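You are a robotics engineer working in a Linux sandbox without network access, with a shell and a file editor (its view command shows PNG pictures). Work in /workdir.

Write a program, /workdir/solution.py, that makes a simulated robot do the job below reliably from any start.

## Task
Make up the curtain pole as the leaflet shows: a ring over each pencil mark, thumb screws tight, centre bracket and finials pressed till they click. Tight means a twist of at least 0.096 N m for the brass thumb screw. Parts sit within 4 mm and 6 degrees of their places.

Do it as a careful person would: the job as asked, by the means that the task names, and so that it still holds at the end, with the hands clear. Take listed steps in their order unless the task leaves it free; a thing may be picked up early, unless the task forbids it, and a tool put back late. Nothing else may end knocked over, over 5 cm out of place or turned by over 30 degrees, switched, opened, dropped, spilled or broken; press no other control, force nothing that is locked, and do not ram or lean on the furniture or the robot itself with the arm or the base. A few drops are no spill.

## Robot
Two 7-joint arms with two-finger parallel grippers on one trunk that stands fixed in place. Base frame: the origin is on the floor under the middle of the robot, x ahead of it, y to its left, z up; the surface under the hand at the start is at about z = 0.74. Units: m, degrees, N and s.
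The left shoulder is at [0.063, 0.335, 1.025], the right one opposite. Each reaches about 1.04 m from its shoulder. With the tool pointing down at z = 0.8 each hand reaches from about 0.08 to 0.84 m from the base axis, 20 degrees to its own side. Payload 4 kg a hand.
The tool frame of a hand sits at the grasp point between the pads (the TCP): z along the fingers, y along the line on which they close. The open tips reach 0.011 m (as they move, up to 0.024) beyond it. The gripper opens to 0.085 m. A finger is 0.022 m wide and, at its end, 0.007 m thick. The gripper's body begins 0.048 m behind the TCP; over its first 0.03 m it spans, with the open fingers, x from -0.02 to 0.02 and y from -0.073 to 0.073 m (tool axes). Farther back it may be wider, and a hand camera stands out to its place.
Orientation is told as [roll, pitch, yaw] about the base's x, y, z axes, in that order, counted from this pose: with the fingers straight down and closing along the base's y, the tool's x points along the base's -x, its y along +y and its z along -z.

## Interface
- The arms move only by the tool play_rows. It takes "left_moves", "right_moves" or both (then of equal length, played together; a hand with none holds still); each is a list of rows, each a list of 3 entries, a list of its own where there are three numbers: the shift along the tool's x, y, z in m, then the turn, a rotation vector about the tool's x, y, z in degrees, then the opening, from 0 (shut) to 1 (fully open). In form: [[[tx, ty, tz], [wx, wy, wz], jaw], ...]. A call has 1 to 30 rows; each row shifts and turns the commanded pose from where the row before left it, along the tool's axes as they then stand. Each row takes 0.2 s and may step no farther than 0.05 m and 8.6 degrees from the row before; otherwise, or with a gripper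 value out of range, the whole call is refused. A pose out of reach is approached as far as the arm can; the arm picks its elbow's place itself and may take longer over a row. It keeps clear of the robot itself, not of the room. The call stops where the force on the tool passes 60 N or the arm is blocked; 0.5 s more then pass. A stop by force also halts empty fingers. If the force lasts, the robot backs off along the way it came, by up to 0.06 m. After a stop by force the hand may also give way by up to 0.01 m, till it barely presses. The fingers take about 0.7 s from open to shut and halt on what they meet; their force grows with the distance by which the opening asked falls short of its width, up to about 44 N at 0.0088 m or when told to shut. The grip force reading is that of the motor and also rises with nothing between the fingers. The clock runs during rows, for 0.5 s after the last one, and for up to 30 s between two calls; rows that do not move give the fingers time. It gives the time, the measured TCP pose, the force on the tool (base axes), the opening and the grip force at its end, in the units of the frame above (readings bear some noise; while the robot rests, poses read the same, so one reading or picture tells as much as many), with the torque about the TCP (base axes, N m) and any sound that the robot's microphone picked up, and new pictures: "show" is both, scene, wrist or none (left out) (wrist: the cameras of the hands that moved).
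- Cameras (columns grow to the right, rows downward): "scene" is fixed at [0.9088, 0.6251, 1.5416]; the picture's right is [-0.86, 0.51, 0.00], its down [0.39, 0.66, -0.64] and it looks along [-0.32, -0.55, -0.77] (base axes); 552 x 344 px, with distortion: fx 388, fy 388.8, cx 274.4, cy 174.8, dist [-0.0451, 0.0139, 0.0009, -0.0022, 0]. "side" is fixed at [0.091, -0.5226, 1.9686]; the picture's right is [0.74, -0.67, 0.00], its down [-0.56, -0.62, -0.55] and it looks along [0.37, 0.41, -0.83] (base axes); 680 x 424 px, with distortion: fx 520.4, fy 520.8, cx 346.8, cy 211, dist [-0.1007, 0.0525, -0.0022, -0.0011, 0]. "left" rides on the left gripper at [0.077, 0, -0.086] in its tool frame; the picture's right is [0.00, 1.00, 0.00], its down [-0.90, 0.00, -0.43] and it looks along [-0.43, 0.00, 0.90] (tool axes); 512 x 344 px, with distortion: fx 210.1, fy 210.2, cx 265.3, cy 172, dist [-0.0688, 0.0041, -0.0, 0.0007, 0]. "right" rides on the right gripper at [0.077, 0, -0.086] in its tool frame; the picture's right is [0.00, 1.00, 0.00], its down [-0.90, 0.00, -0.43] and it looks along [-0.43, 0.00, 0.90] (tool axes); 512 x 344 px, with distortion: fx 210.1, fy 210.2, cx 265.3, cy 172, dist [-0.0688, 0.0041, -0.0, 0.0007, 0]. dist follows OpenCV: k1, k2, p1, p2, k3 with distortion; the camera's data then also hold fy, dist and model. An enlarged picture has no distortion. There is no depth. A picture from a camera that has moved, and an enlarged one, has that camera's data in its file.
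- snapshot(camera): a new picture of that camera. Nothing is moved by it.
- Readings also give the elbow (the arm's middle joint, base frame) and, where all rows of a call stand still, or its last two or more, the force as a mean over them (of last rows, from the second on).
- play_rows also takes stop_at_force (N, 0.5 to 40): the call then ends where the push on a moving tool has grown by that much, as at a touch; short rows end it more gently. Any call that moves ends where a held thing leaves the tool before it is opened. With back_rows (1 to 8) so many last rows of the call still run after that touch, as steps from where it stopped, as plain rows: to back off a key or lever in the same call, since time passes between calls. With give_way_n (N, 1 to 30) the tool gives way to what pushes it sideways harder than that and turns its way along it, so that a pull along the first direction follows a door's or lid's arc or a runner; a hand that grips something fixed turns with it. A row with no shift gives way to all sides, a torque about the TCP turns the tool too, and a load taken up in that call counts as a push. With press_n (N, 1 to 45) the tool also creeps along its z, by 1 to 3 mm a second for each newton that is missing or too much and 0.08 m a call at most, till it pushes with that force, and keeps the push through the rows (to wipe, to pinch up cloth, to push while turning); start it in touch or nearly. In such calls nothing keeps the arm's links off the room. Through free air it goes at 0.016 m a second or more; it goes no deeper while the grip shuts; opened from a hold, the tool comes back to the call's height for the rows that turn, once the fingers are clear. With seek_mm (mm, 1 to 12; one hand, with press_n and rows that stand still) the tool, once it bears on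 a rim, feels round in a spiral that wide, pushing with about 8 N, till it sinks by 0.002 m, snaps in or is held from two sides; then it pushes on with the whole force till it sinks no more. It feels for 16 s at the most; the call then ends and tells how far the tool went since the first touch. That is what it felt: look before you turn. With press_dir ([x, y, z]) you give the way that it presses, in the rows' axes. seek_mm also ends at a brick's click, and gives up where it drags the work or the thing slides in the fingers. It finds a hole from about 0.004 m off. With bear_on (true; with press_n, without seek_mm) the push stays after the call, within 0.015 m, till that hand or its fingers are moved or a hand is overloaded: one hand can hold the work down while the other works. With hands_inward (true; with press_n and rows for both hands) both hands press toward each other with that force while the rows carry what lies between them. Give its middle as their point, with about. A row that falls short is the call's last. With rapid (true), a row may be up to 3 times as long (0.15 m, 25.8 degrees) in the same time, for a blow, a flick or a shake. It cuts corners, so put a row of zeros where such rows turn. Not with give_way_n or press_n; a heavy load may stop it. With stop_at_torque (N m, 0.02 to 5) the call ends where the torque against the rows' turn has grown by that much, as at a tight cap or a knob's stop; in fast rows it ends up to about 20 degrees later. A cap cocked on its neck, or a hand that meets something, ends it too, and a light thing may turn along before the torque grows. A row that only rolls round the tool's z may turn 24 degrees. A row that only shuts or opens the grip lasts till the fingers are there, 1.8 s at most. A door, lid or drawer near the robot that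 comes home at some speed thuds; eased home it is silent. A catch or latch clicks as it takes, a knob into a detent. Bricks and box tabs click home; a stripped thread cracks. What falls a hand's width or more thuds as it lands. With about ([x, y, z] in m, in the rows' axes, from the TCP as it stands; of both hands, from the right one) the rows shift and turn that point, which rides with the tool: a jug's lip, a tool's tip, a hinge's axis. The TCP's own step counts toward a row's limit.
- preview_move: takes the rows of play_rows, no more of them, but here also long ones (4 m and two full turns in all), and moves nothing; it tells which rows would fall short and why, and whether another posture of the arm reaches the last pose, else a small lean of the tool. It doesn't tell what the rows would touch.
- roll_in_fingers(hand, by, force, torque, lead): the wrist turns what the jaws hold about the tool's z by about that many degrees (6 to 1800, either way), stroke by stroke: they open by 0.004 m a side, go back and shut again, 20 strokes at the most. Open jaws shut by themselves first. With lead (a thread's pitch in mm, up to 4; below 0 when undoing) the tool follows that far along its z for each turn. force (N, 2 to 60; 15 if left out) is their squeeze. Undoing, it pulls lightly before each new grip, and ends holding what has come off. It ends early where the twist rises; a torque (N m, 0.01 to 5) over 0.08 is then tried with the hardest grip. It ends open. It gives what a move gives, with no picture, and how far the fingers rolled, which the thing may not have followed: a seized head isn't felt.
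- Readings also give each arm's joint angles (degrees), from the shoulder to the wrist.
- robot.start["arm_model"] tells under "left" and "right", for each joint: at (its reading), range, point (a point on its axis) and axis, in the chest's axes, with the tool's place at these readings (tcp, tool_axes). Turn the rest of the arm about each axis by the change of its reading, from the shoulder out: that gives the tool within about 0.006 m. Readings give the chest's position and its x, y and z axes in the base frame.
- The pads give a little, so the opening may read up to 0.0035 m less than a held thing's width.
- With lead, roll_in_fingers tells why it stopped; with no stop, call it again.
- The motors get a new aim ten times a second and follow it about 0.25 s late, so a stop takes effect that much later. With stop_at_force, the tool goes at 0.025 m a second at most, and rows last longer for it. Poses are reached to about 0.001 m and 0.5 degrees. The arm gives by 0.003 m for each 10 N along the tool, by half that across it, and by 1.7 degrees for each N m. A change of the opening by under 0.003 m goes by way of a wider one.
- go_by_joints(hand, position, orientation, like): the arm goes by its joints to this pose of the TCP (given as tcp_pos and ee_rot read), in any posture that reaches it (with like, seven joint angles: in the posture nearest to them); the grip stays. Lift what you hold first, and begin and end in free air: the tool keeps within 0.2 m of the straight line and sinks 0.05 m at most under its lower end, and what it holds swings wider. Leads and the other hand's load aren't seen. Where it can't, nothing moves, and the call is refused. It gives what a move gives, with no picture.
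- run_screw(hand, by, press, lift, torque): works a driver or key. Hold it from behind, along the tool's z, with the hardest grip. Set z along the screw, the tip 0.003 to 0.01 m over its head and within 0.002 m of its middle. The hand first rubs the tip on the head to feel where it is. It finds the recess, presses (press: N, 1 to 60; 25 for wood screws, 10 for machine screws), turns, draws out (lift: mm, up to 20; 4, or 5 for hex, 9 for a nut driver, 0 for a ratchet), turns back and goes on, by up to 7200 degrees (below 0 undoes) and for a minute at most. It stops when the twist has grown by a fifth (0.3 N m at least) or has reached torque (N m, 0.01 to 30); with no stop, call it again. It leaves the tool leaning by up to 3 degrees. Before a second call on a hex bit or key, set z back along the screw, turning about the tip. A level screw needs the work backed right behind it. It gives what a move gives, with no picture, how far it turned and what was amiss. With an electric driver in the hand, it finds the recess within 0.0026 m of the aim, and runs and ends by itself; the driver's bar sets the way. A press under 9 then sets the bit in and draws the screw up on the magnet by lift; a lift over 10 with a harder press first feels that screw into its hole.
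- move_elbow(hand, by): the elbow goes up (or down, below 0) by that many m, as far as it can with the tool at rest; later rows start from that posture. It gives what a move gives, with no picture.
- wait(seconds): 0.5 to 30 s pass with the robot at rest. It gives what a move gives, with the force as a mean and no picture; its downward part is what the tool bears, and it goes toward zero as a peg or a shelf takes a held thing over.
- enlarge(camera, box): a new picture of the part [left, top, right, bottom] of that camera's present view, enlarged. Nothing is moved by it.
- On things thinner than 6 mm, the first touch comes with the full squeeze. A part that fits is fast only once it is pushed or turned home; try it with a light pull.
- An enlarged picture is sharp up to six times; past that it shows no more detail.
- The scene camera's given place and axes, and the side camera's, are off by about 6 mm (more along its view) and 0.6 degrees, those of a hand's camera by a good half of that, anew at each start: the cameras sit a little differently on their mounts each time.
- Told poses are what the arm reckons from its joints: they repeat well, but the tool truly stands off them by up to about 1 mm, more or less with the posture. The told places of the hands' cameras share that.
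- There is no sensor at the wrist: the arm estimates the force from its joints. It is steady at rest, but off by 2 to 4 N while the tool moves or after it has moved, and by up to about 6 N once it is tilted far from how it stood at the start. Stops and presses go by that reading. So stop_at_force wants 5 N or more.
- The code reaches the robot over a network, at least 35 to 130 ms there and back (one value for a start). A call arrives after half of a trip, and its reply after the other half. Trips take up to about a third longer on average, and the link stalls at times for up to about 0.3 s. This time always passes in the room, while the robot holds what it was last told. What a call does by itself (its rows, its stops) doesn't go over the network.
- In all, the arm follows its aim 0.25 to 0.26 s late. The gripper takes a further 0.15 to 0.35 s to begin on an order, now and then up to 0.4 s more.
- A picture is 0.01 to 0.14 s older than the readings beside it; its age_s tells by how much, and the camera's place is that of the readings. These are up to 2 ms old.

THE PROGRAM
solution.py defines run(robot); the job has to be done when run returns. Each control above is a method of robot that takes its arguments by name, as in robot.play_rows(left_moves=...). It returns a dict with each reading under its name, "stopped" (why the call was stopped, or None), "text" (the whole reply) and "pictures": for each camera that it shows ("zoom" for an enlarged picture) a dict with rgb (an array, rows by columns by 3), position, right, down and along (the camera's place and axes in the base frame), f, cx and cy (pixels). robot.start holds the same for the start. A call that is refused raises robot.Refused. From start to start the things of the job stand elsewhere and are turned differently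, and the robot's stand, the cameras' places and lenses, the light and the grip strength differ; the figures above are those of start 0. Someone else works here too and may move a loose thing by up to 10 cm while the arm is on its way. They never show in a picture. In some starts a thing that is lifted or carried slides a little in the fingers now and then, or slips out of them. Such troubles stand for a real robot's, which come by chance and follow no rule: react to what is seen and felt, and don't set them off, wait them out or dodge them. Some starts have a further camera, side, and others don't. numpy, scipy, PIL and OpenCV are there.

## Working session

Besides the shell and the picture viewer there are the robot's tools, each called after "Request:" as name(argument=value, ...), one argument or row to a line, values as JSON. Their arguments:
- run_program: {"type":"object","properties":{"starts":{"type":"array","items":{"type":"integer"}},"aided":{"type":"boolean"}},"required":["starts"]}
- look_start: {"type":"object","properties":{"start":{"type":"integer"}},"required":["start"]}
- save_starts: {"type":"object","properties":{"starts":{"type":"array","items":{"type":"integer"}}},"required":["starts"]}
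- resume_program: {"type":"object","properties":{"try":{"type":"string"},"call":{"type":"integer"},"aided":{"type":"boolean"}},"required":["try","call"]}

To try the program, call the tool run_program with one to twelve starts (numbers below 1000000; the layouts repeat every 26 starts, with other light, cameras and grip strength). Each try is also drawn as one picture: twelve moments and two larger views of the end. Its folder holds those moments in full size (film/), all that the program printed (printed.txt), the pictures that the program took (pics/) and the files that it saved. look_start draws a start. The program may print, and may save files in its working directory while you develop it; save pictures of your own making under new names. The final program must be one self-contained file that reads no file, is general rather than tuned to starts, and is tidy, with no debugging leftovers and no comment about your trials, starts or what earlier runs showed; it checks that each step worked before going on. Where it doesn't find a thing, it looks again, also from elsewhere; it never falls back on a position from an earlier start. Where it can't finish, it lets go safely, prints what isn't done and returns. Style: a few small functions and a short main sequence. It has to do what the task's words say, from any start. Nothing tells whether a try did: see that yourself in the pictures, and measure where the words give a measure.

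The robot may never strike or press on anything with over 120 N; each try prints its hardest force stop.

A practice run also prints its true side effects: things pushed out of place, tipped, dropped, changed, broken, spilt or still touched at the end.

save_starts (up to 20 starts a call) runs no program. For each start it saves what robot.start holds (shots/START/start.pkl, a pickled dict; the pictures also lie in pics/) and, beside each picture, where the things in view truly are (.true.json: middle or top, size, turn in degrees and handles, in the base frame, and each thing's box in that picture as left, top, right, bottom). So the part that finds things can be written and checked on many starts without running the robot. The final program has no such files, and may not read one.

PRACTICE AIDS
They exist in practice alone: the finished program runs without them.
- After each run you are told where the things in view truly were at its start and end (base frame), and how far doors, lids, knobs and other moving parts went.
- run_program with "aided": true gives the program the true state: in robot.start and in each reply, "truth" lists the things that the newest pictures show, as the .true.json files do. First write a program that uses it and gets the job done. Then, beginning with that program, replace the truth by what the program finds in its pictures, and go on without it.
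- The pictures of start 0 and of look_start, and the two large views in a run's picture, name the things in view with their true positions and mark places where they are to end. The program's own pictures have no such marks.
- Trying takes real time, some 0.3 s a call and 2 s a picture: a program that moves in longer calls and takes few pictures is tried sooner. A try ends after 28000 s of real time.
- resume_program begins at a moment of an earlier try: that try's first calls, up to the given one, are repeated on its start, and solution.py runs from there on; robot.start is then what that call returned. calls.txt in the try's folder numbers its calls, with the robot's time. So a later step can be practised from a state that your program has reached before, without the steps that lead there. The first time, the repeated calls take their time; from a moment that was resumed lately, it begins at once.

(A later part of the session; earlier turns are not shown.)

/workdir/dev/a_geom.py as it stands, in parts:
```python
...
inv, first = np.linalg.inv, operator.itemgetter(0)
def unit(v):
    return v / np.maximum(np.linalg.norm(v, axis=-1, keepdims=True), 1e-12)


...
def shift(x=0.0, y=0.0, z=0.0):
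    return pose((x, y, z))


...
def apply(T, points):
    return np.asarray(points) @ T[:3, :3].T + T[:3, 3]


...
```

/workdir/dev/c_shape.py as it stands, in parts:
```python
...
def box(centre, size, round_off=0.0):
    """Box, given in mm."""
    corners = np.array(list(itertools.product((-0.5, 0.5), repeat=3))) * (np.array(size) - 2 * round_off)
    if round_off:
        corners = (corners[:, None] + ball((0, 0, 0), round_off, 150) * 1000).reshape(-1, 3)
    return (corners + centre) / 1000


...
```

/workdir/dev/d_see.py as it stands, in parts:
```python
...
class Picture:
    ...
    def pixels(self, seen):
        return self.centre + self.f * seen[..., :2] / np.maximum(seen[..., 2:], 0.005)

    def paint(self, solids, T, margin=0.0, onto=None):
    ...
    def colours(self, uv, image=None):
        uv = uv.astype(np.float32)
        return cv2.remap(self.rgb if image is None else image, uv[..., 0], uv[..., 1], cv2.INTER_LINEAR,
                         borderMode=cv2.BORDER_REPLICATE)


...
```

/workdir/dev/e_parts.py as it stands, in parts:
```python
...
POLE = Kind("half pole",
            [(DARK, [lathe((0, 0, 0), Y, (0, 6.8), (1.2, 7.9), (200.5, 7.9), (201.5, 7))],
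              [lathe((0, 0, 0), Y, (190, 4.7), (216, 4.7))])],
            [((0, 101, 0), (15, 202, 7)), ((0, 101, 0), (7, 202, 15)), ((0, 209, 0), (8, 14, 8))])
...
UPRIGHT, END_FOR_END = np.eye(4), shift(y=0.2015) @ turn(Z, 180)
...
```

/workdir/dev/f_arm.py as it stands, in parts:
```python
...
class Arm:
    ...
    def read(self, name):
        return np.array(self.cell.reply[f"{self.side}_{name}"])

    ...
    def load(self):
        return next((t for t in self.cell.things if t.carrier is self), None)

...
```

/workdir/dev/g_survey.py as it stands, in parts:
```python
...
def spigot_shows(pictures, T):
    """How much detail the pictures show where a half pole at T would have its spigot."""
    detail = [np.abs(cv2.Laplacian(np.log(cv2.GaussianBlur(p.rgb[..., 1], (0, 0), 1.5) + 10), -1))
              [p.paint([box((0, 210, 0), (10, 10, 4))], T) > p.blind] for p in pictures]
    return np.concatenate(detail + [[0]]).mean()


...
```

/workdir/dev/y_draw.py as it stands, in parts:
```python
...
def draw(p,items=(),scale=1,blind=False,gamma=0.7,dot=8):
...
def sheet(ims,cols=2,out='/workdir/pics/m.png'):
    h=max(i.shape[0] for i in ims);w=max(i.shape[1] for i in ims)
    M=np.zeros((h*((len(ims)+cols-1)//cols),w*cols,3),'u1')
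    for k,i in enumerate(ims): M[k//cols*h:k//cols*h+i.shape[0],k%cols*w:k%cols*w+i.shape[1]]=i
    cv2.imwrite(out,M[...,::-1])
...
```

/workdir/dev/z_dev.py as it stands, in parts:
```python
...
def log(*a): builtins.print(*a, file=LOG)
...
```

```bash
cd /workdir/dev; cat z_dev.py y_draw.py m_full.py off.sh build.sh; grep -n "CLOSER half" ../runs/0[34]*/log.txt | wc -l
```

```text
# ---- development aids
import pickle, sys, time, traceback, base64, zlib, builtins
np.set_printoptions(precision=4, suppress=True, linewidth=190)
LOG = open('log.txt', 'w', buffering=1)
def log(*a): builtins.print(*a, file=LOG)
class Dev: watch = False; torque = False; quiet = False; calls = 0; pics = 0; tag = ''; cell = None; t0 = time.time()
_call = Cell.call
def _logged(self, control, **k):
    Dev.cell = self
    try: r = _call(self, control, **k); Dev.calls += 1
    except self.robot.Refused as e:
        log('  REFUSED', control, k.get('hand'), np.round(k.get('position', 0), 3), np.round(k.get('orientation', 0)), np.round(k.get('like', 0)), 'from', self.reply.get(str(k.get('hand')) + '_joint angles'), e); raise
    if control not in ('enlarge', 'snapshot'):
        h = k.get('hand') or ('left' if 'left_moves' in k else 'right')
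        extra = {a: b for a, b in r.items() if a not in KNOWN and 'allow' not in a and 'mean' not in a and 'still' not in a}
        opts = {a: np.round(b, 2).tolist() if not isinstance(b, (bool, str)) else b for a, b in k.items() if 'moves' not in a and a not in ('hand', 'position', 'orientation', 'like')}
        c = lambda v: str(v).replace(',', '')
        opts.pop('press_dir', 0)
        log(f"  #{Dev.calls} {r.get('time_s')} {control[:2]} {h[0]}{len(k.get(h + '_moves', []))} {opts or ''}", c(r.get(h + '_tcp_pos')), c(r.get(h + '_ee_rot')), 'F', c(r.get(h + '_mean force', r.get(h + '_wrist_force'))), 'M' + c(r.get(h + '_ft_torque')) if Dev.torque else '', 'g', r.get(h + '_finger_gap'), r.get(h + '_grip_force'),
            np.round(r.get(h + '_joint angles')).astype(int).tolist() if control[:2] == 'go' else '', r['stopped'] or '', extra or '')
        if Dev.watch: tr(self, 'ring')
    return r
Cell.call = _logged
_picture = Arm.picture
def _counted(self, frame):
    Dev.calls += 1; return _picture(self, frame)
Arm.picture = _counted
KNOWN = {'stopped', 'text', 'time_s', 'pictures', 'truth', 'chest position', 'chest axes'} | {f'{h}_{n}' for h in ('left', 'right') for n in ('tcp_pos', 'ee_rot', 'wrist_force', 'ft_torque', 'finger_gap', 'grip_force', 'joint angles', 'elbow')}
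_pinit = Picture.__init__
def _pic(self, data, arm):
    _pinit(self, data, arm); Dev.pics += 1
    self.name = f'p{Dev.calls + 0:04d}'
    things = [(t.kind.name, t.pose, 'hand' if isinstance(t.carrier, Arm) else 'batten' if t.carrier else None) for t in arm.cell.things]
    d = dict(data, side=arm.side, gap=arm.gap, camera=arm.camera, things=things, T=arm.pose, q=arm.read('joint angles'), other_q=arm.other.read('joint angles'), other_T=arm.other.pose, bounds=dict(table=arm.cell.table, front=arm.cell.front, left=arm.cell.left, right=arm.cell.right), truth=arm.cell.reply.get('truth'))
    d['rgb'] = cv2.imencode('.png', data['rgb'])[1]
    pickle.dump(d, open(self.name + '.pkl', 'wb'))
Picture.__init__ = _pic
_fit = fit
FITS = []
def fit(pictures, thing, spread, reach, frame=None, **k):
    r = _fit(pictures, thing, spread, reach, frame, **k)
    F = thing.pose if frame is None else frame
    D = inv(F) @ r[0] @ inv(thing.pose) @ F
    if not Dev.quiet:
        log(f"    fit {thing.kind.name} {[p.name for p in pictures][:2]} d={np.round(D[:3, 3] * 1000, 2)} r={np.round(rotvec(D), 2)} q={r[1]:.2f} n={r[2]} at {r[0][:3, 3]}")
        FITS.append(([p.name for p in pictures], thing.kind.name, thing.pose, r[0]))
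    return r
def scene(cell, name, P=None, size=0.15, cam='scene'):
    lens = cell.robot.start['pictures'].get(cam) or START_LENS[cam]
    c = np.array([lens['right'], lens['down'], lens['along']]) @ (np.array(P) - lens['position']); u = np.array([lens['cx'], lens['cy']]) + lens['f'] * c[:2] / c[2]; w = size / c[2] * lens['f'] / 2
    H, W = lens['rgb'].shape[:2]
    r = cell.call('enlarge', camera=cam, box=[int(max(0, u[0] - 1.6 * w)), int(max(0, u[1] - w)), int(min(W, u[0] + 1.6 * w)), int(min(H, u[1] + w))])
    cv2.imwrite(name + '.png', r['pictures']['zoom']['rgb'][..., ::-1])
def truth(cell, *names):
    r = cell.call('snapshot', camera='side'); t = r.get('truth') or []
    log('TRUTH', [(x['name'], x['centre'], x['yaw'], x['tilt']) for x in t if any(n in x['name'] for n in names)])
def save_state(cell, name):
    ix = {id(t): i for i, t in enumerate(cell.things)}
    st = dict(things=[(t.kind.name, t.local, t.carrier.side if isinstance(t.carrier, Arm) else ix.get(id(t.carrier))) for t in cell.things], more=[(t.place, t.missing, t.fast) for t in cell.things],
              arms={s: {k: (v if k != 'grip' or v is None else v.__dict__) for k, v in a.__dict__.items() if k not in ('cell', 'pose')} for s, a in cell.arms.items()},
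              cell={k: v for k, v in cell.__dict__.items() if k not in ('robot', 'reply', 'arms', 'things', 'batten', 'pressed')}, calls=Dev.calls,
              lens={c: {k: (v if k != 'rgb' else np.zeros(v.shape[:2] + (0,))) for k, v in p.items()} for c, p in cell.robot.start['pictures'].items()})
    pickle.dump(st, open(f'state_{name}.pkl', 'wb')); log('STATE', name, 'call', Dev.calls, 'time', cell.reply['time_s'], 'real', round(time.time() - Dev.t0))
def load_state(robot, text):
    st = pickle.loads(zlib.decompress(base64.b64decode(text)))
    robot.start['pictures'] = st['lens']
    cell = Cell(robot); K = {v.name: v for v in globals().values() if isinstance(v, Kind)}
    cell.things = [Thing(K[n], T) for n, T, c in st['things']]
    for t, (n, T, c) in zip(cell.things, st['things']): t.carrier = cell.arms[c] if isinstance(c, str) else None if c is None else cell.things[c]
    for t, m in zip(cell.things, st['more']): t.place, t.missing, t.fast = m
    cell.batten = next((t for t in cell.things if t.kind is BATTEN), None)
    for s, a in st['arms'].items(): cell.arms[s].__dict__.update(a)
    for a in cell.arms.values():
        if a.grip: d = a.grip; a.grip = Grip((0, 0, 0), 0, 0, 0, 0); a.grip.__dict__.update(d)
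    cell.__dict__.update(st['cell']); Dev.calls = st['calls']
    return cell
def guarded(body):
    def run(robot):
        try: body(robot)
        except Exception: log(traceback.format_exc()); builtins.print(traceback.format_exc()[-200:])
        pickle.dump(FITS, open('fits.pkl', 'wb')); log('END real', round(time.time() - Dev.t0), 'calls', Dev.calls, 'pics', Dev.pics)
    return run
KINDS={'oak batten':BATTEN,'centre bracket':CENTRE,'end bracket':END,'half pole':POLE,'brass thumb screw':SCREW,'brass ball finial':FINIAL,'brass curtain ring':RING}
def from_truth(tt):
    things=[]
    for t in tt:
        k=KINDS.get(t['name']); x,y,z=t['centre']
        if k is None: continue
        if k is BATTEN: T=standing(x,y,TABLE,(t['yaw']+180)%180-90)
        elif k is POLE: T=standing(x,y,TABLE+IN_CRADLE,(t['yaw']+90)%180-90)
        elif k is RING: T=standing(x,y,TABLE+IN_RACK,(t['yaw']+180)%180-90)
        elif k is SCREW and t['tilt']>150: T=standing(x,y,TABLE+0.022)@turn(X,180)
        else: T=standing(x,y,TABLE,t['yaw']+90)
        things.append(Thing(k,T))
    poles=sorted([t for t in things if t.kind is POLE],key=lambda t:t.pose[0,3]); rings=[t for t in things if t.kind is RING]
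    if len(poles)==2:
        T=poles[0].pose.copy(); T[:3,3]=(poles[0].pose[:3,3]+poles[1].pose[:3,3])/2; T[2,3]=TABLE; things.append(Thing(CRADLE,T))
        poles[0].pose=poles[0].pose@shift(y=-0.108); poles[1].pose=poles[1].pose@turn(Z,180)@shift(y=-0.108)
    if len(rings)==6:
        T=rings[0].pose.copy(); T[:3,3]=np.mean([r.pose[:3,3] for r in rings],0); T[2,3]=TABLE; things.append(Thing(RACK,T))
    return things
def aided_things(cell):
    tt=[]
    for cam in ('scene','side','left','right'):
        if cam in cell.robot.start['pictures']:
            for t in cell.call('snapshot',camera=cam).get('truth') or []:
                if not any(o['name']==t['name'] and o['centre']==t['centre'] for o in tt): tt.append(t)
    cell.things=from_truth(tt); cell.batten=next(t for t in cell.things if t.kind is BATTEN)
    ys=[t.pose[1,3] for t in cell.things]; cell.left=max(0.42,max(ys)+0.04); cell.right=min(-0.54,min(ys)-0.04)
    log([t.kind.name for t in cell.things])
def where(cell,thing):
    T=inv(cell.batten.pose)@thing.pose; log('    AT',thing.kind.name,np.round(T[:3,3]*1000,1),'y',np.round(T[:3,1],3),'z',np.round(T[:3,2],3))
def tr(cell,*names,cam='scene'):
    if 'truth' not in cell.robot.start: return
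    t=cell.call('snapshot',camera=cam).get('truth')
    if not t: return
    b=[x for x in t if 'batten' in x['name']][0]; B=standing(*b['centre'][:2],TABLE,(b['yaw']+180)%180-90)
    log('      TRUE batten',b['centre'],b['yaw'],[(x['name'][-6:],np.round(apply(inv(B),x['centre'])*1000,1).tolist(),round((x['yaw']-b['yaw']+90)%180-90,1),x['tilt']) for x in t if any(n in x['name'] for n in names) and x['centre'][2]>0.79])
def fake(): return types.SimpleNamespace(camera=CAMERA_AS_TOLD.copy(),gap=0.085,other=types.SimpleNamespace(gap=0.085,pose=shift(0,0,5)))
def load(f,arm=None):
    d=pickle.load(open(f,'rb'))
    if d['rgb'].ndim<3: d['rgb']=cv2.imdecode(d['rgb'],1)
    if arm is None:
        arm=fake(); arm.camera=d.get('camera',arm.camera)
    arm.pose=d['T']
    arm.gap=d.get('gap',0.085); p=Picture(d,arm); p.murk=0*p.blind; p.name=f.split('/')[-1]; p.d=d; return p
def draw(p,items=(),scale=1,blind=False,gamma=0.7,dot=8):
    im=cv2.resize((255*(p.rgb/255)**gamma).astype('u1'),None,fx=scale,fy=scale,interpolation=cv2.INTER_CUBIC)
    if blind:
        cs,_=cv2.findContours(p.blind,cv2.RETR_LIST,cv2.CHAIN_APPROX_NONE); cv2.drawContours(im,[(c*scale).astype(int) for c in cs],-1,(0,128,255),1)
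    for layers,T in items:
        pts,n,c=outline(p,layers,T,6.0)
        for u in p.pixels(apply(p.view@T,pts)): cv2.circle(im,tuple(np.round(((u+0.5)*scale-0.5)*16).astype(int)),dot,(0,255,0),-1,cv2.LINE_AA,4)
    cv2.putText(im,getattr(p,'name',''),(4,14),0,0.5,(255,0,255),1)
    return im
def sheet(ims,cols=2,out='/workdir/pics/m.png'):
    h=max(i.shape[0] for i in ims);w=max(i.shape[1] for i in ims)
    M=np.zeros((h*((len(ims)+cols-1)//cols),w*cols,3),'u1')
    for k,i in enumerate(ims): M[k//cols*h:k//cols*h+i.shape[0],k%cols*w:k%cols*w+i.shape[1]]=i
    cv2.imwrite(out,M[...,::-1])
K={v.name:v for v in list(globals().values()) if isinstance(v,Kind)}
def cell_at(run,n):
    """mock cell in the state of a saved picture"""
    import re
    p=load(f'/workdir/runs/{run}/p{int(n):04d}.pkl'); d=p.d; c=mock_cell(int(re.findall(r'start(\d+)',run)[0])%26)
    c.things=[Thing(K[k],T) for k,T,_ in d['things']]; c.batten=next((t for t in c.things if t.kind is BATTEN),None)
    a=c.arms[d['side']]; c.robot._set(a.side,d['T'],d['q']); c.robot._set(a.other.side,d['other_T'],d['other_q']); c.robot.r[a.side+'_finger_gap']=d['gap']; c.reply.update(c.robot.r)
    for x in c.arms.values(): x.aim=x.pose=x.told_pose()
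    a.camera=d['camera']; a.opening=d['gap']; p.arm=a; c.__dict__.update(d.get('bounds',{}))
    for t,(k,T,cc) in zip(c.things,d['things']):
        if cc=='batten': t.ride(c.batten)
        elif cc=='hand': t.ride(min(c.arms.values(),key=lambda x:apart(x.pose,T)[0]))
    return c,a,p
def done(cell, name, action, *arguments):
    try:
        action(*arguments)
    except (Trouble, cell.robot.Refused, np.linalg.LinAlgError) as trouble:
        log('TROUBLE', name, trouble, [f'{f.name}:{f.lineno}' for f in traceback.extract_tb(trouble.__traceback__)[1:-1]]); builtins.print('TROUBLE', name, str(trouble)[:50])
        save_state(cell, f'trouble{Dev.calls}')
        if 'truth' in cell.robot.start: alltruth(cell)
        return False
    return True
def alltruth(cell):
    tt=[]
    for cam in ('scene','side'):
        if cam in cell.robot.start['pictures']:
            for t in cell.call('snapshot',camera=cam).get('truth') or []:
                if not any(o['name']==t['name'] and o['centre']==t['centre'] for o in tt): tt.append(t)
    log('ALLTRUE',[(t['name'].split()[-1],t['centre'],t['yaw'],t['tilt']) for t in tt])
_plan=plan
def plan(cell,kind,path,arms):
    w=_plan(cell,kind,path,arms); log('  PLAN',kind.name,w.arm.side,'grip',(kind.grips+kind.spare).index(w.grip),round(w.cost,1),'direct' if w.path is path else 'RELAY'); return w
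if globals().get('QUICK'):
    def fit_screw(cell,end):
        if not seated_at(cell, SCREW, screw_place(end)): start_screw(cell,end)
        s=seated_at(cell, SCREW, screw_place(end)); s.missing=False
@guarded
def run(robot):
    cell=load_state(robot,STATE) if 'STATE' in globals() else Cell(robot)
    if getattr(cell,'troubled',0): done(cell,'resume',recover,cell)
    steps=[("finding the parts", get_ready), ("making room", make_room)]+leaflet()+leaflet()*(not globals().get('QUICK'))
    for k,(name,*step) in enumerate(steps):
        if k<getattr(cell,'step',0): continue
        log('STEP',k,name); cell.step=k; cell.troubled=0; save_state(cell,f'{k}'); cell.troubled=1
        if not attempt(cell,name,*step): builtins.print('NOT DONE',name); break
        if k<17: tr(cell,'')
        if k>=globals().get('LAST',99): return
    log('STEP',99,'withdraw'); withdraw(cell); tr(cell,'')
#!/bin/bash
# usage: off.sh script.py [extra files]  -- runs script after the library
cd /workdir/dev; s=$1; shift
cat [a-k]_*.py y_mock.py y_draw.py $s > /tmp/off_$$.py; python3 /tmp/off_$$.py "$@"
#!/bin/bash
# usage: build.sh main.py [state.pkl]
cd /workdir/dev
cat [a-k]_*.py z_dev.py > /workdir/solution.py
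if [ -n "$2" ]; then python3 -c "
import base64,zlib,sys,pickle
b=open('$2','rb').read(); print('STATE=%r'%base64.b64encode(zlib.compress(b)).decode()); print('resume at call',pickle.loads(b)['calls'],file=sys.stderr)" >> /workdir/solution.py; fi
cat $1 >> /workdir/solution.py
python3 -m py_compile /workdir/solution.py
100
```

```bash
cd /workdir; grep -n -B8 "CLOSER half" runs/041_start365/log.txt | cut -c1-200 | head -120; df -h /workdir | tail -1
```

```text
191-  #52 176.1 go r0  [0.5999 -0.3798 1.0399] [0.1 21.9 179.8] F [-0.6 -0.2 0.7]  g 0.0851 0.1 [-37, 24, -45, 89, 22, 52, -12]  
192-  #53 179.6 go l0  [0.64 -0.0284 1.0298] [0.1 24.8 -179.9] F [-0.7 0.0 1.3]  g 0.0851 0.0 [26, 41, -27, 58, 37, 68, -54]  
193-  #55 183.2 go l0  [0.6001 0.3807 1.0401] [0.3 21.9 179.8] F [-0.9 0.7 -1.0]  g 0.0851 0.1 [-26, 20, -26, 90, 10, 51, -2]  
194-  #56 187.3 go r0  [0.4848 -0.0674 1.03] [0.0 33.1 179.9] F [-2.1 -1.1 0.2]  g 0.0851 0.1 [19, 15, -33, 105, 46, 49, -77]  
195-  #58 189.3 go r0  [0.5799 -0.1077 1.0296] [0.2 24.8 -179.9] F [-1.8 0.5 0.8]  g 0.0851 0.1 [3, 27, -41, 87, 39, 57, -55]  
196-    fit half pole ['p0054', 'p0057'] d=[0.57 0.44 0.11] r=[0.   0.   0.27] q=0.96 n=592 at [ 0.6851 -0.1745  0.7641]
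197-    fit half pole ['p0054', 'p0057'] d=[-0.55  0.81  4.56] r=[-0.7   5.93  0.29] q=0.96 n=632 at [ 0.684  -0.1742  0.7685]
198-    fit half pole ['p0054', 'p0057'] d=[-0.55  0.81  4.56] r=[-0.7   5.93  0.29] q=0.96 n=632 at [ 0.684  -0.1742  0.7685]
199:    CLOSER half pole [ 0.6729 -0.0818  0.7641] [ 0.13 -0.99  0.  ] [-0.  0.  1.]
200-  #60 192.7 go r0  [0.5997 -0.3803 1.0404] [0.2 21.9 -179.8] F [-1.0 0.6 0.2]  g 0.0851 0.0 [-37, 24, -45, 89, 22, 53, -12]  
201-  #61 196.1 go l0  [0.6399 -0.0413 1.0305] [0.0 24.8 179.9] F [1.7 1.1 -1.0]  g 0.0851 0.1 [28, 43, -26, 56, 37, 70, -54]  
202-  #63 199.7 go l0  [0.5999 0.3805 1.0405] [0.2 21.9 -179.8] F [0.7 0.4 0.3]  g 0.0851 0.0 [-26, 20, -27, 90, 10, 51, -2]  
203-  #64 203.7 go r0  [0.4844 -0.0814 1.0307] [0.0 33.1 -179.8] F [1.0 -1.5 0.8]  g 0.0851 0.1 [14, 14, -36, 106, 46, 48, -76]  
204-  #66 205.6 go r0  [0.5801 -0.1217 1.0297] [-0.1 25.0 179.8] F [-2.2 -0.8 1.3]  g 0.0851 0.0 [-1, 26, -44, 89, 40, 56, -55]  
205-    fit half pole ['p0062', 'p0065'] d=[ 0.64 -0.02 -0.1 ] r=[0.01 0.   0.14] q=0.94 n=610 at [ 0.6344 -0.1886  0.7639]
206-    fit half pole ['p0062', 'p0065'] d=[0.34 0.21 2.88] r=[-1.72 -0.63  0.07] q=0.87 n=622 at [ 0.6339 -0.1883  0.7703]
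207-    fit half pole ['p0062', 'p0065'] d=[0.34 0.21 2.88] r=[-1.72 -0.63  0.07] q=0.87 n=622 at [ 0.6339 -0.1883  0.7703]
208:    CLOSER half pole [ 0.6203 -0.0815  0.7639] [-0.13  0.99  0.  ] [-0. -0.  1.]
--
467-    CLOSER ring [0.5609 0.262  0.7781] [-0.04  1.   -0.  ] [0. 0. 1.]
468-  #235 489.9 go l0  [0.64 -0.0324 1.0299] [0.0 24.9 -179.9] F [-0.3 0.0 -1.9]  g 0.0236 0.1 [27, 42, -27, 57, 38, 69, -54]  
469-  #237 494.2 go l0  [0.5996 0.3797 1.0398] [-0.1 22.1 179.9] F [-0.6 1.6 -0.1]  g 0.0236 0.1 [-26, 20, -26, 90, 10, 50, -2]  
470-  #238 498.2 go r0  [0.4848 -0.0726 1.03] [0.1 33.0 -179.9] F [0.4 -0.9 2.3]  g 0.0101 0.1 [43, 12, -3, 106, 35, 43, -67]  
471-  #240 500.5 go r0  [0.5808 -0.1126 1.0304] [0.0 25.2 179.9] F [-0.8 -0.6 1.0]  g 0.0101 0.0 [14, 23, -22, 88, 28, 52, -47]  
472-    fit half pole ['p0236', 'p0239'] d=[-0.71  2.71 -0.01] r=[ 0.    0.   -0.18] q=0.83 n=591 at [ 0.6828 -0.177   0.764 ]
473-    fit half pole ['p0236', 'p0239'] d=[-0.58  2.81  2.89] r=[ 0.47 -4.01 -0.2 ] q=0.86 n=628 at [ 0.6829 -0.1769  0.767 ]
474-    fit half pole ['p0236', 'p0239'] d=[-0.58  2.81  2.89] r=[ 0.47 -4.01 -0.2 ] q=0.86 n=628 at [ 0.6829 -0.1769  0.767 ]
475:    CLOSER half pole [ 0.6699 -0.0697  0.764 ] [-0.12  0.99 -0.  ] [-0.  0.  1.]
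--
695-  #355 707.9 go r0  [0.5998 -0.3801 1.0399] [0.0 21.9 180.0] F [-1.3 0.3 -0.2]  g 0.0236 0.1 [-36, 23, -42, 89, 20, 52, -10]  
696-  #356 711.5 go l0  [0.6402 -0.0349 1.0299] [-0.2 24.7 179.7] F [0.2 1.9 -0.5]  g 0.0 24.7 [27, 42, -26, 57, 37, 69, -54]  
697-  #358 715.0 go l0  [0.5993 0.3803 1.04] [0.3 22.0 -179.9] F [1.0 1.4 1.7]  g 0.0 25.1 [-26, 20, -27, 90, 10, 50, -2]  
698-  #359 719.1 go r0  [0.4852 -0.075 1.0297] [0.1 32.8 -180.0] F [0.8 -2.6 2.8]  g 0.0236 0.0 [16, 15, -36, 105, 46, 49, -76]  
699-  #361 721.1 go r0  [0.58 -0.115 1.0293] [-0.1 25.2 179.9] F [-0.3 0.7 1.3]  g 0.0236 0.0 [2, 26, -39, 88, 38, 55, -54]  
700-    fit half pole ['p0357', 'p0360'] d=[-2.05 -0.23  0.09] r=[ 0.    0.   -1.94] q=0.93 n=537 at [ 0.627  -0.1828  0.7641]
701-    fit half pole ['p0357', 'p0360'] d=[-2.25 -0.42  1.38] r=[-0.83  4.58 -2.05] q=0.90 n=548 at [ 0.6266 -0.183   0.766 ]
702-    fit half pole ['p0357', 'p0360'] d=[-2.25 -0.42  1.38] r=[-0.83  4.58 -2.05] q=0.90 n=548 at [ 0.6266 -0.183   0.766 ]
703:    CLOSER half pole [ 0.6184 -0.0897  0.7641] [ 0.09 -1.   -0.  ] [-0.17 -0.02  0.98]
--
2895-  #1749 3193.2 go r0  [0.6 -0.3803 1.0396] [-0.1 21.9 179.9] F [-1.7 0.3 0.7]  g 0.0 25.5 [-25, 20, -26, 90, 10, 50, -2]  
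2896-  #1750 3196.6 go l0  [0.6396 -0.0494 1.0299] [-0.1 24.9 179.9] F [-0.7 1.0 -0.9]  g 0.0223 0.0 [29, 44, -27, 54, 38, 70, -55]  
2897-  #1752 3200.2 go l0  [0.5997 0.3801 1.0405] [0.3 22.0 179.9] F [1.4 -2.7 0.1]  g 0.0223 0.0 [-26, 20, -26, 90, 10, 50, -2]  
2898-  #1753 3204.6 go r0  [0.4846 -0.0893 1.0292] [-0.2 33.1 179.7] F [0.3 -1.2 2.6]  g 0.0 25.1 [10, 14, -40, 107, 47, 48, -76]  
2899-  #1755 3206.6 go r0  [0.5797 -0.1294 1.0298] [-0.2 25.0 -180.0] F [-0.8 1.3 1.0]  g 0.0 25.1 [-2, 26, -42, 90, 38, 55, -53]  
2900-    fit half pole ['p1751', 'p1754'] d=[7.02 0.76 0.  ] r=[-0.    0.    1.32] q=0.28 n=229 at [ 0.8383 -0.2005  0.7479]
2901-    fit half pole ['p1751', 'p1754'] d=[ 5.04 -1.06  3.16] r=[-0.76  0.15  0.85] q=0.30 n=220 at [ 0.8356 -0.1979  0.7525]
2902-    fit half pole ['p1751', 'p1754'] d=[ 4.87 -0.08  3.38] r=[-0.54  0.01  1.02] q=0.28 n=217 at [ 0.8355 -0.2013  0.7523]
2903:    CLOSER half pole [ 0.8354 -0.089   0.7479] [0.06 1.   0.  ] [-0. -0.  1.]
/dev/vda        252G  7.8G   74G  10% /
```

```bash
cd /workdir/dev; cat > y_dir.txt <<'EOF'
import glob,re,os
items=[]
for run in sorted(glob.glob('/workdir/runs/0[34]*')):
    if not os.path.exists(run+'/fits.pkl'): continue
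    L=open(run+'/log.txt').read().split('\n')
    F=pickle.load(open(run+'/fits.pkl','rb'))
    for i,l in enumerate(L):
        if 'CLOSER half' not in l: continue
        m=re.search(r"fit half pole \['(p\d+)', '(p\d+)'\]",L[i-1])
        if not m: continue
        fs=[f for f in F if f[0][:2]==[m[1],m[2]] and f[1]=='half pole']
        v=[float(x) for x in re.findall(r'-?\d+\.\d*',l)]
        mid,yax=np.array(v[:3]),np.array(v[3:6])
        c=[T@S for f in fs for T in (f[3],) for S in (UPRIGHT,END_FOR_END)]
        T=min(c,key=lambda T:np.linalg.norm(apply(T,POLE.middle)-mid))
        if np.linalg.norm(apply(T,POLE.middle)-mid)>0.002: print('skip',run,l); continue
        items.append((run,fs[0][0],T))
pickle.dump(items,open('/tmp/dir_items.pkl','wb'))
for k,(run,names,T) in enumerate(items):
    ps=[load(f'{run}/{n}.pkl') for n in names]
    print(k,run[-13:],names[0],len(ps),np.round(apply(T,POLE.middle),3),round(spigot_shows(ps,T)*1000,1),round(spigot_shows(ps,T@END_FOR_END)*1000,1))
EOF
OMP_NUM_THREADS=1 ./off.sh y_dir.txt
```

```text
skip /workdir/runs/041_start365     CLOSER half pole [ 0.8354 -0.089   0.7479] [0.06 1.   0.  ] [-0. -0.  1.]
0 /033_start212 p0050 2 [0.621 0.081 0.769] 35.7 1.8
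1 /033_start212 p0054 2 [0.663 0.051 0.772] 42.2 1.6
2 /033_start212 p0166 2 [0.621 0.081 0.764] 35.3 1.6
3 /033_start212 p0170 2 [0.662 0.05  0.776] 33.4 1.8
4 /033_start212 p0284 2 [0.621 0.081 0.764] 34.3 10.6
5 /033_start212 p0288 2 [0.804 0.192 0.748] 26.6 6.3
6 /033_start212 p0402 2 [0.802 0.137 0.748] 45.6 37.2
7 /033_start212 p0480 2 [0.808 0.213 0.749] 28.1 19.1
8 /033_start212 p0558 2 [0.806 0.207 0.749] 41.0 30.5
9 /033_start212 p0636 2 [0.806 0.207 0.749] 40.7 30.5
10 /033_start212 p0714 2 [0.803 0.157 0.748] 48.7 44.4
11 /033_start221 p0051 2 [ 0.746 -0.124  0.764] 31.3 1.3
12 /033_start221 p0055 2 [ 0.699 -0.147  0.764] 55.6 10.5
13 /033_start227 p0051 2 [ 0.616 -0.101  0.769] 48.2 1.4
14 /033_start227 p0056 2 [ 0.564 -0.109  0.761] 55.5 6.8
15 /033_start227 p0210 2 [ 0.562 -0.108  0.762] 60.4 9.9
16 /033_start231 p0050 2 [0.643 0.043 0.755] 42.9 23.9
17 /033_start231 p0054 2 [0.695 0.03  0.758] 56.2 23.5
18 /033_start231 p0168 2 [0.692 0.027 0.764] 51.6 15.4
19 /033_start231 p0196 2 [0.643 0.042 0.758] 43.2 20.0
20 /035_start238 p0057 3 [0.618 0.084 0.764] 34.2 3.8
21 /035_start238 p0063 3 [0.662 0.055 0.764] 65.7 11.5
22 /035_start245 p0057 3 [ 0.631 -0.054  0.764] 46.8 8.6
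23 /035_start245 p0065 3 [ 0.579 -0.047  0.764] 55.7 5.4
24 /035_start252 p0057 3 [ 0.576 -0.045  0.764] 45.1 5.5
25 /035_start252 p0065 3 [ 0.627 -0.055  0.764] 46.6 9.9
26 /035_start257 p0058 3 [0.644 0.041 0.764] 48.1 8.2
27 /035_start257 p0064 3 [0.695 0.029 0.764] 56.3 27.9
28 /036_start238 p0058 3 [0.619 0.084 0.764] 33.9 3.4
29 /036_start238 p0064 3 [0.663 0.054 0.764] 62.7 11.1
30 /036_start245 p0057 3 [ 0.63  -0.054  0.764] 47.1 7.9
31 /036_start245 p0065 3 [ 0.579 -0.047  0.764] 56.5 3.6
32 /036_start252 p0057 3 [ 0.577 -0.044  0.764] 43.3 5.5
33 /036_start252 p0065 3 [ 0.627 -0.055  0.76 ] 50.0 5.3
34 /037_start261 p0059 3 [ 0.673 -0.083  0.764] 44.4 7.5
35 /037_start261 p0067 3 [ 0.62  -0.083  0.764] 52.6 6.2
36 /037_start270 p0059 3 [ 0.707 -0.08   0.764] 34.5 4.6
37 /037_start270 p0067 3 [ 0.656 -0.095  0.764] 49.5 11.8
38 /037_start275 p0061 3 [ 0.625 -0.075  0.764] 43.4 6.0
39 /037_start275 p0069 3 [ 0.573 -0.071  0.764] 54.1 4.9
40 /037_start275 p0227 3 [ 0.625 -0.06   0.764] 45.4 6.7
41 /037_start283 p0058 3 [0.645 0.042 0.764] 40.9 7.7
42 /037_start283 p0064 3 [0.696 0.029 0.764] 48.6 24.0
43 /038_start301 p0057 3 [ 0.624 -0.075  0.764] 44.7 6.4
44 /038_start301 p0065 3 [ 0.572 -0.072  0.759] 58.3 6.0
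45 /038_start306 p0052 3 [ 0.628 -0.163  0.764] 38.5 7.3
46 /038_start306 p0058 3 [ 0.58  -0.186  0.764] 56.4 6.5
47 /038_start310 p0055 3 [ 0.636 -0.041  0.764] 46.1 6.0
48 /038_start310 p0063 3 [ 0.688 -0.05   0.764] 45.4 10.2
49 /038_start319 p0057 3 [ 0.567 -0.026  0.764] 46.9 7.6
50 /038_start319 p0065 3 [ 0.616 -0.043  0.764] 52.3 7.3
51 /039_start301 p0057 3 [ 0.626 -0.075  0.764] 46.0 7.3
52 /039_start301 p0065 3 [ 0.573 -0.071  0.764] 53.9 5.9
53 /039_start306 p0052 3 [ 0.627 -0.163  0.764] 37.6 7.3
54 /039_start306 p0058 3 [ 0.58  -0.186  0.764] 55.1 6.4
55 /039_start310 p0055 3 [ 0.636 -0.041  0.764] 44.6 5.5
56 /039_start310 p0063 3 [ 0.688 -0.051  0.764] 45.4 9.1
57 /039_start319 p0057 3 [ 0.567 -0.027  0.764] 46.0 7.5
58 /039_start319 p0065 3 [ 0.616 -0.043  0.764] 52.5 8.3
59 /040_start321 p0054 3 [ 0.621 -0.016  0.764] 41.1 7.9
60 /040_start321 p0060 3 [ 0.568 -0.019  0.764] 51.9 3.4
61 /040_start332 p0053 3 [ 0.627 -0.163  0.764] 33.7 8.8
62 /040_start332 p0059 3 [ 0.581 -0.186  0.764] 56.1 6.0
63 /040_start332 p0146 3 [ 0.628 -0.163  0.764] 36.6 8.1
64 /040_start332 p0152 3 [ 0.579 -0.186  0.764] 56.3 7.7
65 /040_start342 p0054 3 [0.619 0.083 0.764] 33.0 9.1
66 /040_start342 p0060 3 [0.662 0.052 0.764] 57.7 7.6
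67 /040_start351 p0050 3 [ 0.747 -0.121  0.764] 36.3 2.5
68 /040_start351 p0056 3 [ 0.699 -0.145  0.764] 65.6 14.5
69 /040_start351 p0155 3 [ 0.747 -0.121  0.764] 36.1 2.2
70 /040_start351 p0161 3 [ 0.7   -0.145  0.764] 64.7 15.7
71 /040_start351 p0291 3 [ 0.747 -0.121  0.764] 34.8 2.5
72 /040_start351 p0297 3 [ 0.7   -0.144  0.764] 67.0 14.8
73 /040_start351 p0415 3 [ 0.747 -0.121  0.764] 35.3 2.1
74 /040_start351 p0421 3 [ 0.699 -0.145  0.764] 67.5 14.8
75 /041_start365 p0054 3 [ 0.673 -0.082  0.764] 44.9 5.4
76 /041_start365 p0062 3 [ 0.62  -0.082  0.764] 44.9 12.9
77 /041_start365 p0236 3 [ 0.67  -0.07   0.764] 33.5 28.4
78 /041_start365 p0357 3 [ 0.618 -0.09   0.764] 46.9 6.3
79 /041_start372 p0053 3 [ 0.634 -0.006  0.764] 49.2 8.1
80 /041_start372 p0059 3 [0.582 0.001 0.764] 55.5 8.7
81 /041_start372 p0201 3 [ 0.634 -0.006  0.764] 49.9 9.0
82 /041_start372 p0207 3 [0.583 0.002 0.764] 52.3 9.2
83 /041_start379 p0056 3 [ 0.626 -0.074  0.764] 45.9 10.5
84 /041_start379 p0064 3 [ 0.574 -0.07   0.764] 54.0 6.6
85 /041_start379 p0203 3 [ 0.626 -0.074  0.764] 45.1 14.4
86 /041_start379 p0211 3 [0.868 0.014 0.748] 20.8 17.7
87 /041_start379 p0358 3 [0.879 0.06  0.748] 16.2 14.3
88 /041_start379 p0467 3 [0.879 0.06  0.748] 17.4 14.1
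89 /041_start379 p0576 3 [0.879 0.06  0.748] 16.9 14.4
90 /041_start379 p0685 3 [0.879 0.06  0.748] 17.0 14.9
91 /041_start379 p0794 3 [0.879 0.06  0.748] 17.9 15.9
92 /041_start379 p0903 3 [0.879 0.057 0.748] 16.6 15.4
93 /041_start379 p1012 3 [0.879 0.06  0.748] 17.0 13.9
94 /041_start379 p1121 3 [0.879 0.06  0.748] 17.4 15.3
95 /041_start379 p1230 3 [0.879 0.06  0.748] 17.9 10.9
96 /041_start386 p0054 3 [0.731 0.06  0.764] 42.3 7.7
97 /041_start386 p0060 3 [0.678 0.058 0.764] 46.7 9.3
98 /041_start386 p0235 3 [0.729 0.064 0.764] 45.2 6.6
```

```bash
cd /workdir/dev; cat > y_dir2.txt <<'EOF'
items=pickle.load(open('/tmp/dir_items.pkl','rb'))
ims=[]
for k in map(int,sys.argv[1:]):
    run,names,T=items[k]
    ps=[load(f'{run}/{n}.pkl') for n in names]
    if len(ps)==2:
        pass
    for p in ps:
        im=draw(p,[(POLE.layers,T)],dot=6)
        for S,col in ((UPRIGHT,(255,0,0)),(END_FOR_END,(0,0,255))):
            m=p.paint([box((0,210,0),(10,10,4))],T@S); cs,_=cv2.findContours(m,cv2.RETR_LIST,cv2.CHAIN_APPROX_NONE); cv2.drawContours(im,cs,-1,col,1)
        ims.append(im)
    ims+= [0*ims[-1]]*(3-len(ps))
sheet(ims,3)
EOF
OMP_NUM_THREADS=1 ./off.sh y_dir2.txt 77 27 6; cat /tmp/seq.out | cut -c1-260
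```

```text
0 18s [down end l9] ceR1:1 haL1:1 <-24 20> haR2:1 <24 20> thR0:0 thR0:0 riL4:3 riL4:3 riL4:3 riL3:8 riL3:8 riL3:9 enL1:9 enR7:11 fiL2:1 <-24 20> fiR0:0 <23 50>
1 11s ceR0:0 haL1:1 <-24 20> haR1:1 <24 20> thR0:0 thR0:0 riR3:3 riR3:3 riL4:3 riR4:3 riR4:2 riR3:3 enL7:8 enR2:10 fiL0:0 <-24 20> fiR1:1 <23 50>
2 11s ceR0:0 haL1:1 <-24 20> haR1:1 <24 20> thR0:0 thR0:0 riL3:3 riL4:3 riL4:3 riR3:3 riR3:4 riR0:6 enL1:3 enR0:6 fiL1:0 <-24 20> fiR2:1 <23 50>
3 12s ceR0:0 haL1:1 <-24 20> haR1:1 <24 35> thR0:0 thR0:0 riR2:5 riR2:5 riR2:5 riR4:2 riR4:2 riR3:3 enL0:6 enR0:5 fiL1:1 <-24 20> fiR2:1 <23 50>
4 13s ceR0:1 haL1:1 <-24 20> haR1:1 <24 20> thL0:0 thL2:1 riL4:3 riL4:2 riL4:3 riR1:9 riL4:25>[0.6  0.25] [down rin l4] riR3:3 riL4:25>[0.6  0.25] [down rin l4] riR3:3 enL0:5 enR2:10 fiL1:0 <-24 20> fiR1:0 <23 50>
5 15s ceR0:0 haL1:1 <-24 20> haR1:1 <24 20> thL0:0 thL3:21>[0.62 0.08](4s) [down thu l3] thR0:0 riL4:3 riL4:2 riL4:3 riR3:3 riR3:3 riR0:6 enL1:3 enR2:10 fiL1:1 <-24 20> fiR2:1 <23 50>
6 13s ceR0:0 haL1:1 <-24 0> haR1:1 <24 20> thR0:0 thL0:0 riL4:2 riL4:2 riL4:2 riR4:2 riR4:2 riR4:3 enR3:25>[ 0.6  -0.34] [down end r3] enL1:3 enR2:9 fiL3:2 <-24 20> fiR0:0 <23 50>
7 13s ceR0:2 haL1:1 <-24 20> haR1:1 <24 20> thL0:0 thR0:0 riL4:3 riL4:3 riL4:3 riR3:3 riR3:4 riR0:5 enL0:6 enL3:26>[0.66 0.1 ] [down end l3] enR0:4 fiL2:1 <-24 20> fiR0:0 <23 50>
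8 19s [down thu lP20] ceR0:0 haL1:1 <-24 20> haR1:1 <24 20> thL0:0 thR5:35>[ 0.69 -0.15] [down thu r5] thR4:6 riL4:2 riL4:3 riL4:3 riR3:3 riR3:3 riR2:5 enL0:5 enR0:6 fiL2:1 <-24 20> fiR1:1 <23 50>
9 10s noroute:worker/one/park ceR0:0 haL1:1 <-24 20> haR1:1 <24 20> thR0:0 thL0:0 riL3:3 riL3:3 riL4:3 riR3:3 riR2:5 riR0:5 enL0:5 enR1:5 fiL2:1 <-24 20> fiR0:0 <23 50>
10 14s ceR0:0 haL1:1 <-24 35> haR2:1 <24 20> thR0:0 thR0:1 riR2:5 riL3:3 riL3:3 riR3:3 riR3:3 riR3:3 enR8:26>[0.72 0.08] [down end r8] enL0:3 enR1:6 fiL1:0 <-24 35> fiR2:1 <23 50>
11 11s ceR0:1 haL1:1 <-24 20> haR1:1 <24 20> thR0:0 thR0:0 riL4:2 riL4:3 riL4:2 riR4:3 riR3:3 riR3:3 enL1:10 enR0:6 fiL0:0 <-24 20> fiR2:1 <23 50>
12 18s ceR0:0 haL1:1 <-24 20> haR1:1 <24 20> thR0:0 thR0:0 riR4:2 riR4:3 riR4:2 riR3:3 riR3:3 riR0:6 enR3:24>[ 0.56 -0.24] [down end r3] enL1:3 enR3:25>[ 0.64 -0.32] [down end r3] enR1:4 fiL0:0 <-24 35> fiR2:1 <23 50>
13 13s ceR0:7 haL0:1 <-24 20> haR2:1 <24 35> thR0:0 thR1:4 riR1:5 riR1:5 riL3:3 riR3:3 riR0:7 riL4:24>[0.66 0.18] [down rin l4] riR3:3 enR3:25>[0.64 0.  ] [down end r3] enL0:4 enR0:5 fiL2:1 <-24 35> fiR2:1 <23 50>
```

View /workdir/pics/m.png

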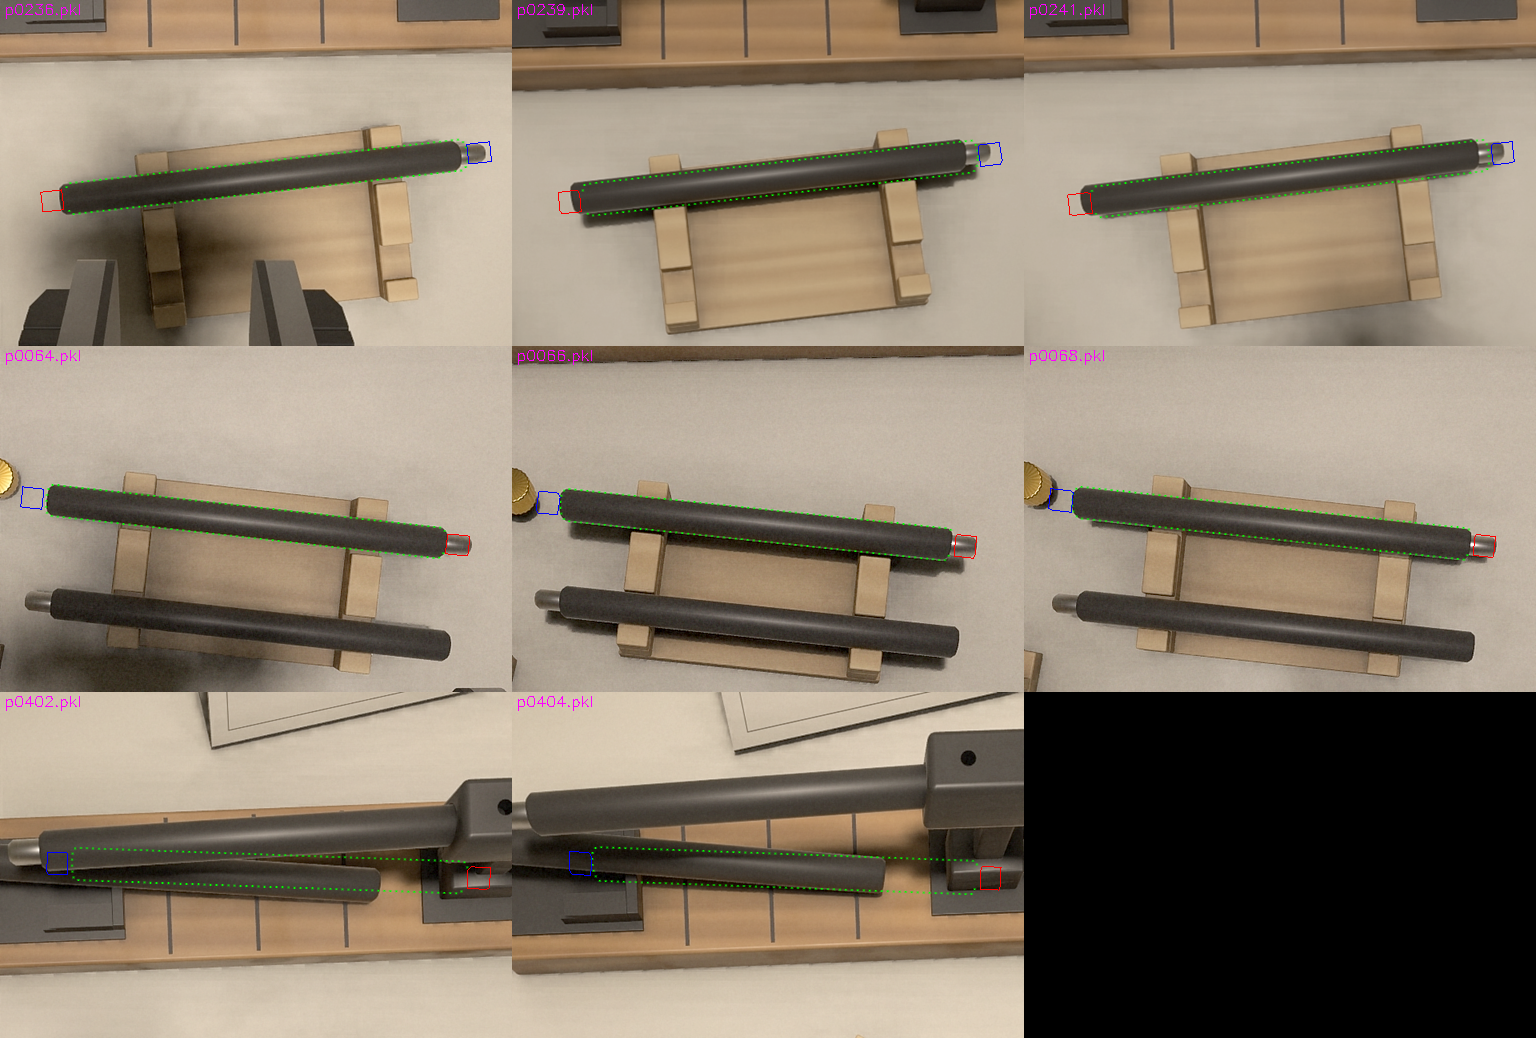

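```bash
cd /workdir/dev; cat > y_dir3.txt <<'EOF'
items=pickle.load(open('/tmp/dir_items.pkl','rb'))
def spigot2(pictures, T):
    plainness = 0
    for picture in pictures:
        across = unit(np.cross(Y, apply(inv(picture.view @ T), (0, 0, 0))))
        points = np.arange(-0.009, 0.0091, 0.0005)[:, None] * across + np.linspace(0.205, 0.213, 9)[:, None, None] * Y
        level = np.log(picture.colours(picture.pixels(apply(picture.view @ T, points))) + 10).mean(0)
        edges = np.abs(level[4:] - level[:-4]).sum(1)
        plainness += np.minimum(edges[19:], edges[:-19]).max()
    return plainness
bad={'old':0,'new':0}; n=0
for k,(run,names,T) in enumerate(items):
    if k in range(5,11) or k in range(86,96): continue
    ps=[load(f'{run}/{n}.pkl') for n in names]
    T=max(T,T@END_FOR_END,key=lambda T:spigot_shows(ps,T))
    if k==77: T=T@END_FOR_END
    rs={'old':[],'new':[]}
    for d in [(0,0,0),(0,.005,0),(0,-.005,0),(0,0,.003),(0,0,-.003),(.002,.004,0),(-.002,-.004,0),(.002,-.004,0),(-.002,.004,0)]:
        if k==77 and any(d): d=tuple(np.array(d)*0.4)
        for name,f in (('old',spigot_shows),('new',spigot2)):
            S=T@shift(*d); rs[name].append(f(ps,S)/(f(ps,S@END_FOR_END)+1e-9))
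        n+=1
    for name in rs: bad[name]+=sum(r<1 for r in rs[name])
    if min(rs['new'])<1.6: print(k,np.round(rs['old'],1),np.round(rs['new'],1))
print(bad,n)
EOF
OMP_NUM_THREADS=1 ./off.sh y_dir3.txt
```

```text
1 [26.6  0.8 43.1 29.4  9.9  0.9 35.1 40.6  1. ] [58.   1.5 82.4 64.6 77.3  2.1 61.  68.9  2.1]
3 [18.4  0.6 40.7 23.8 11.4  0.9 30.2 37.1  0.9] [46.1  1.2 68.5 43.3 69.9  2.5 70.4 82.   3.1]
32 [ 7.9  1.  27.1 12.7  4.9  1.  27.2 25.4  1.3] [15.2  1.6 15.8 15.6  9.3  1.5 18.9 16.5  2. ]
48 [ 4.5  0.8 35.6  8.   2.9  0.9 32.3 34.4  0.9] [41.9  1.5 47.4 36.2 11.   2.3 52.8 67.   1.9]
50 [ 7.2  0.9 40.2 11.6  4.1  1.1 38.3 45.1  1. ] [35.3  1.3 39.8 40.5  7.5  1.9 48.5 43.2  1.9]
56 [ 5.   0.8 36.6  9.4  3.1  0.9 34.5 35.9  0.9] [41.2  1.6 42.8 43.6 13.5  2.1 36.4 49.   1.8]
58 [ 6.4  0.8 42.7 15.   3.8  1.  40.3 46.5  0.9] [42.1  1.2 39.1 40.2 13.9  1.9 48.7 54.6  1.9]
76 [ 3.5  0.7 65.3  6.1  2.7  0.8 60.9 53.4  0.9] [ 11.    1.5 138.2  65.8  11.5   1.9 165.4 123.9   1.9]
{'old': np.int64(148), 'new': np.int64(0)} 747
```

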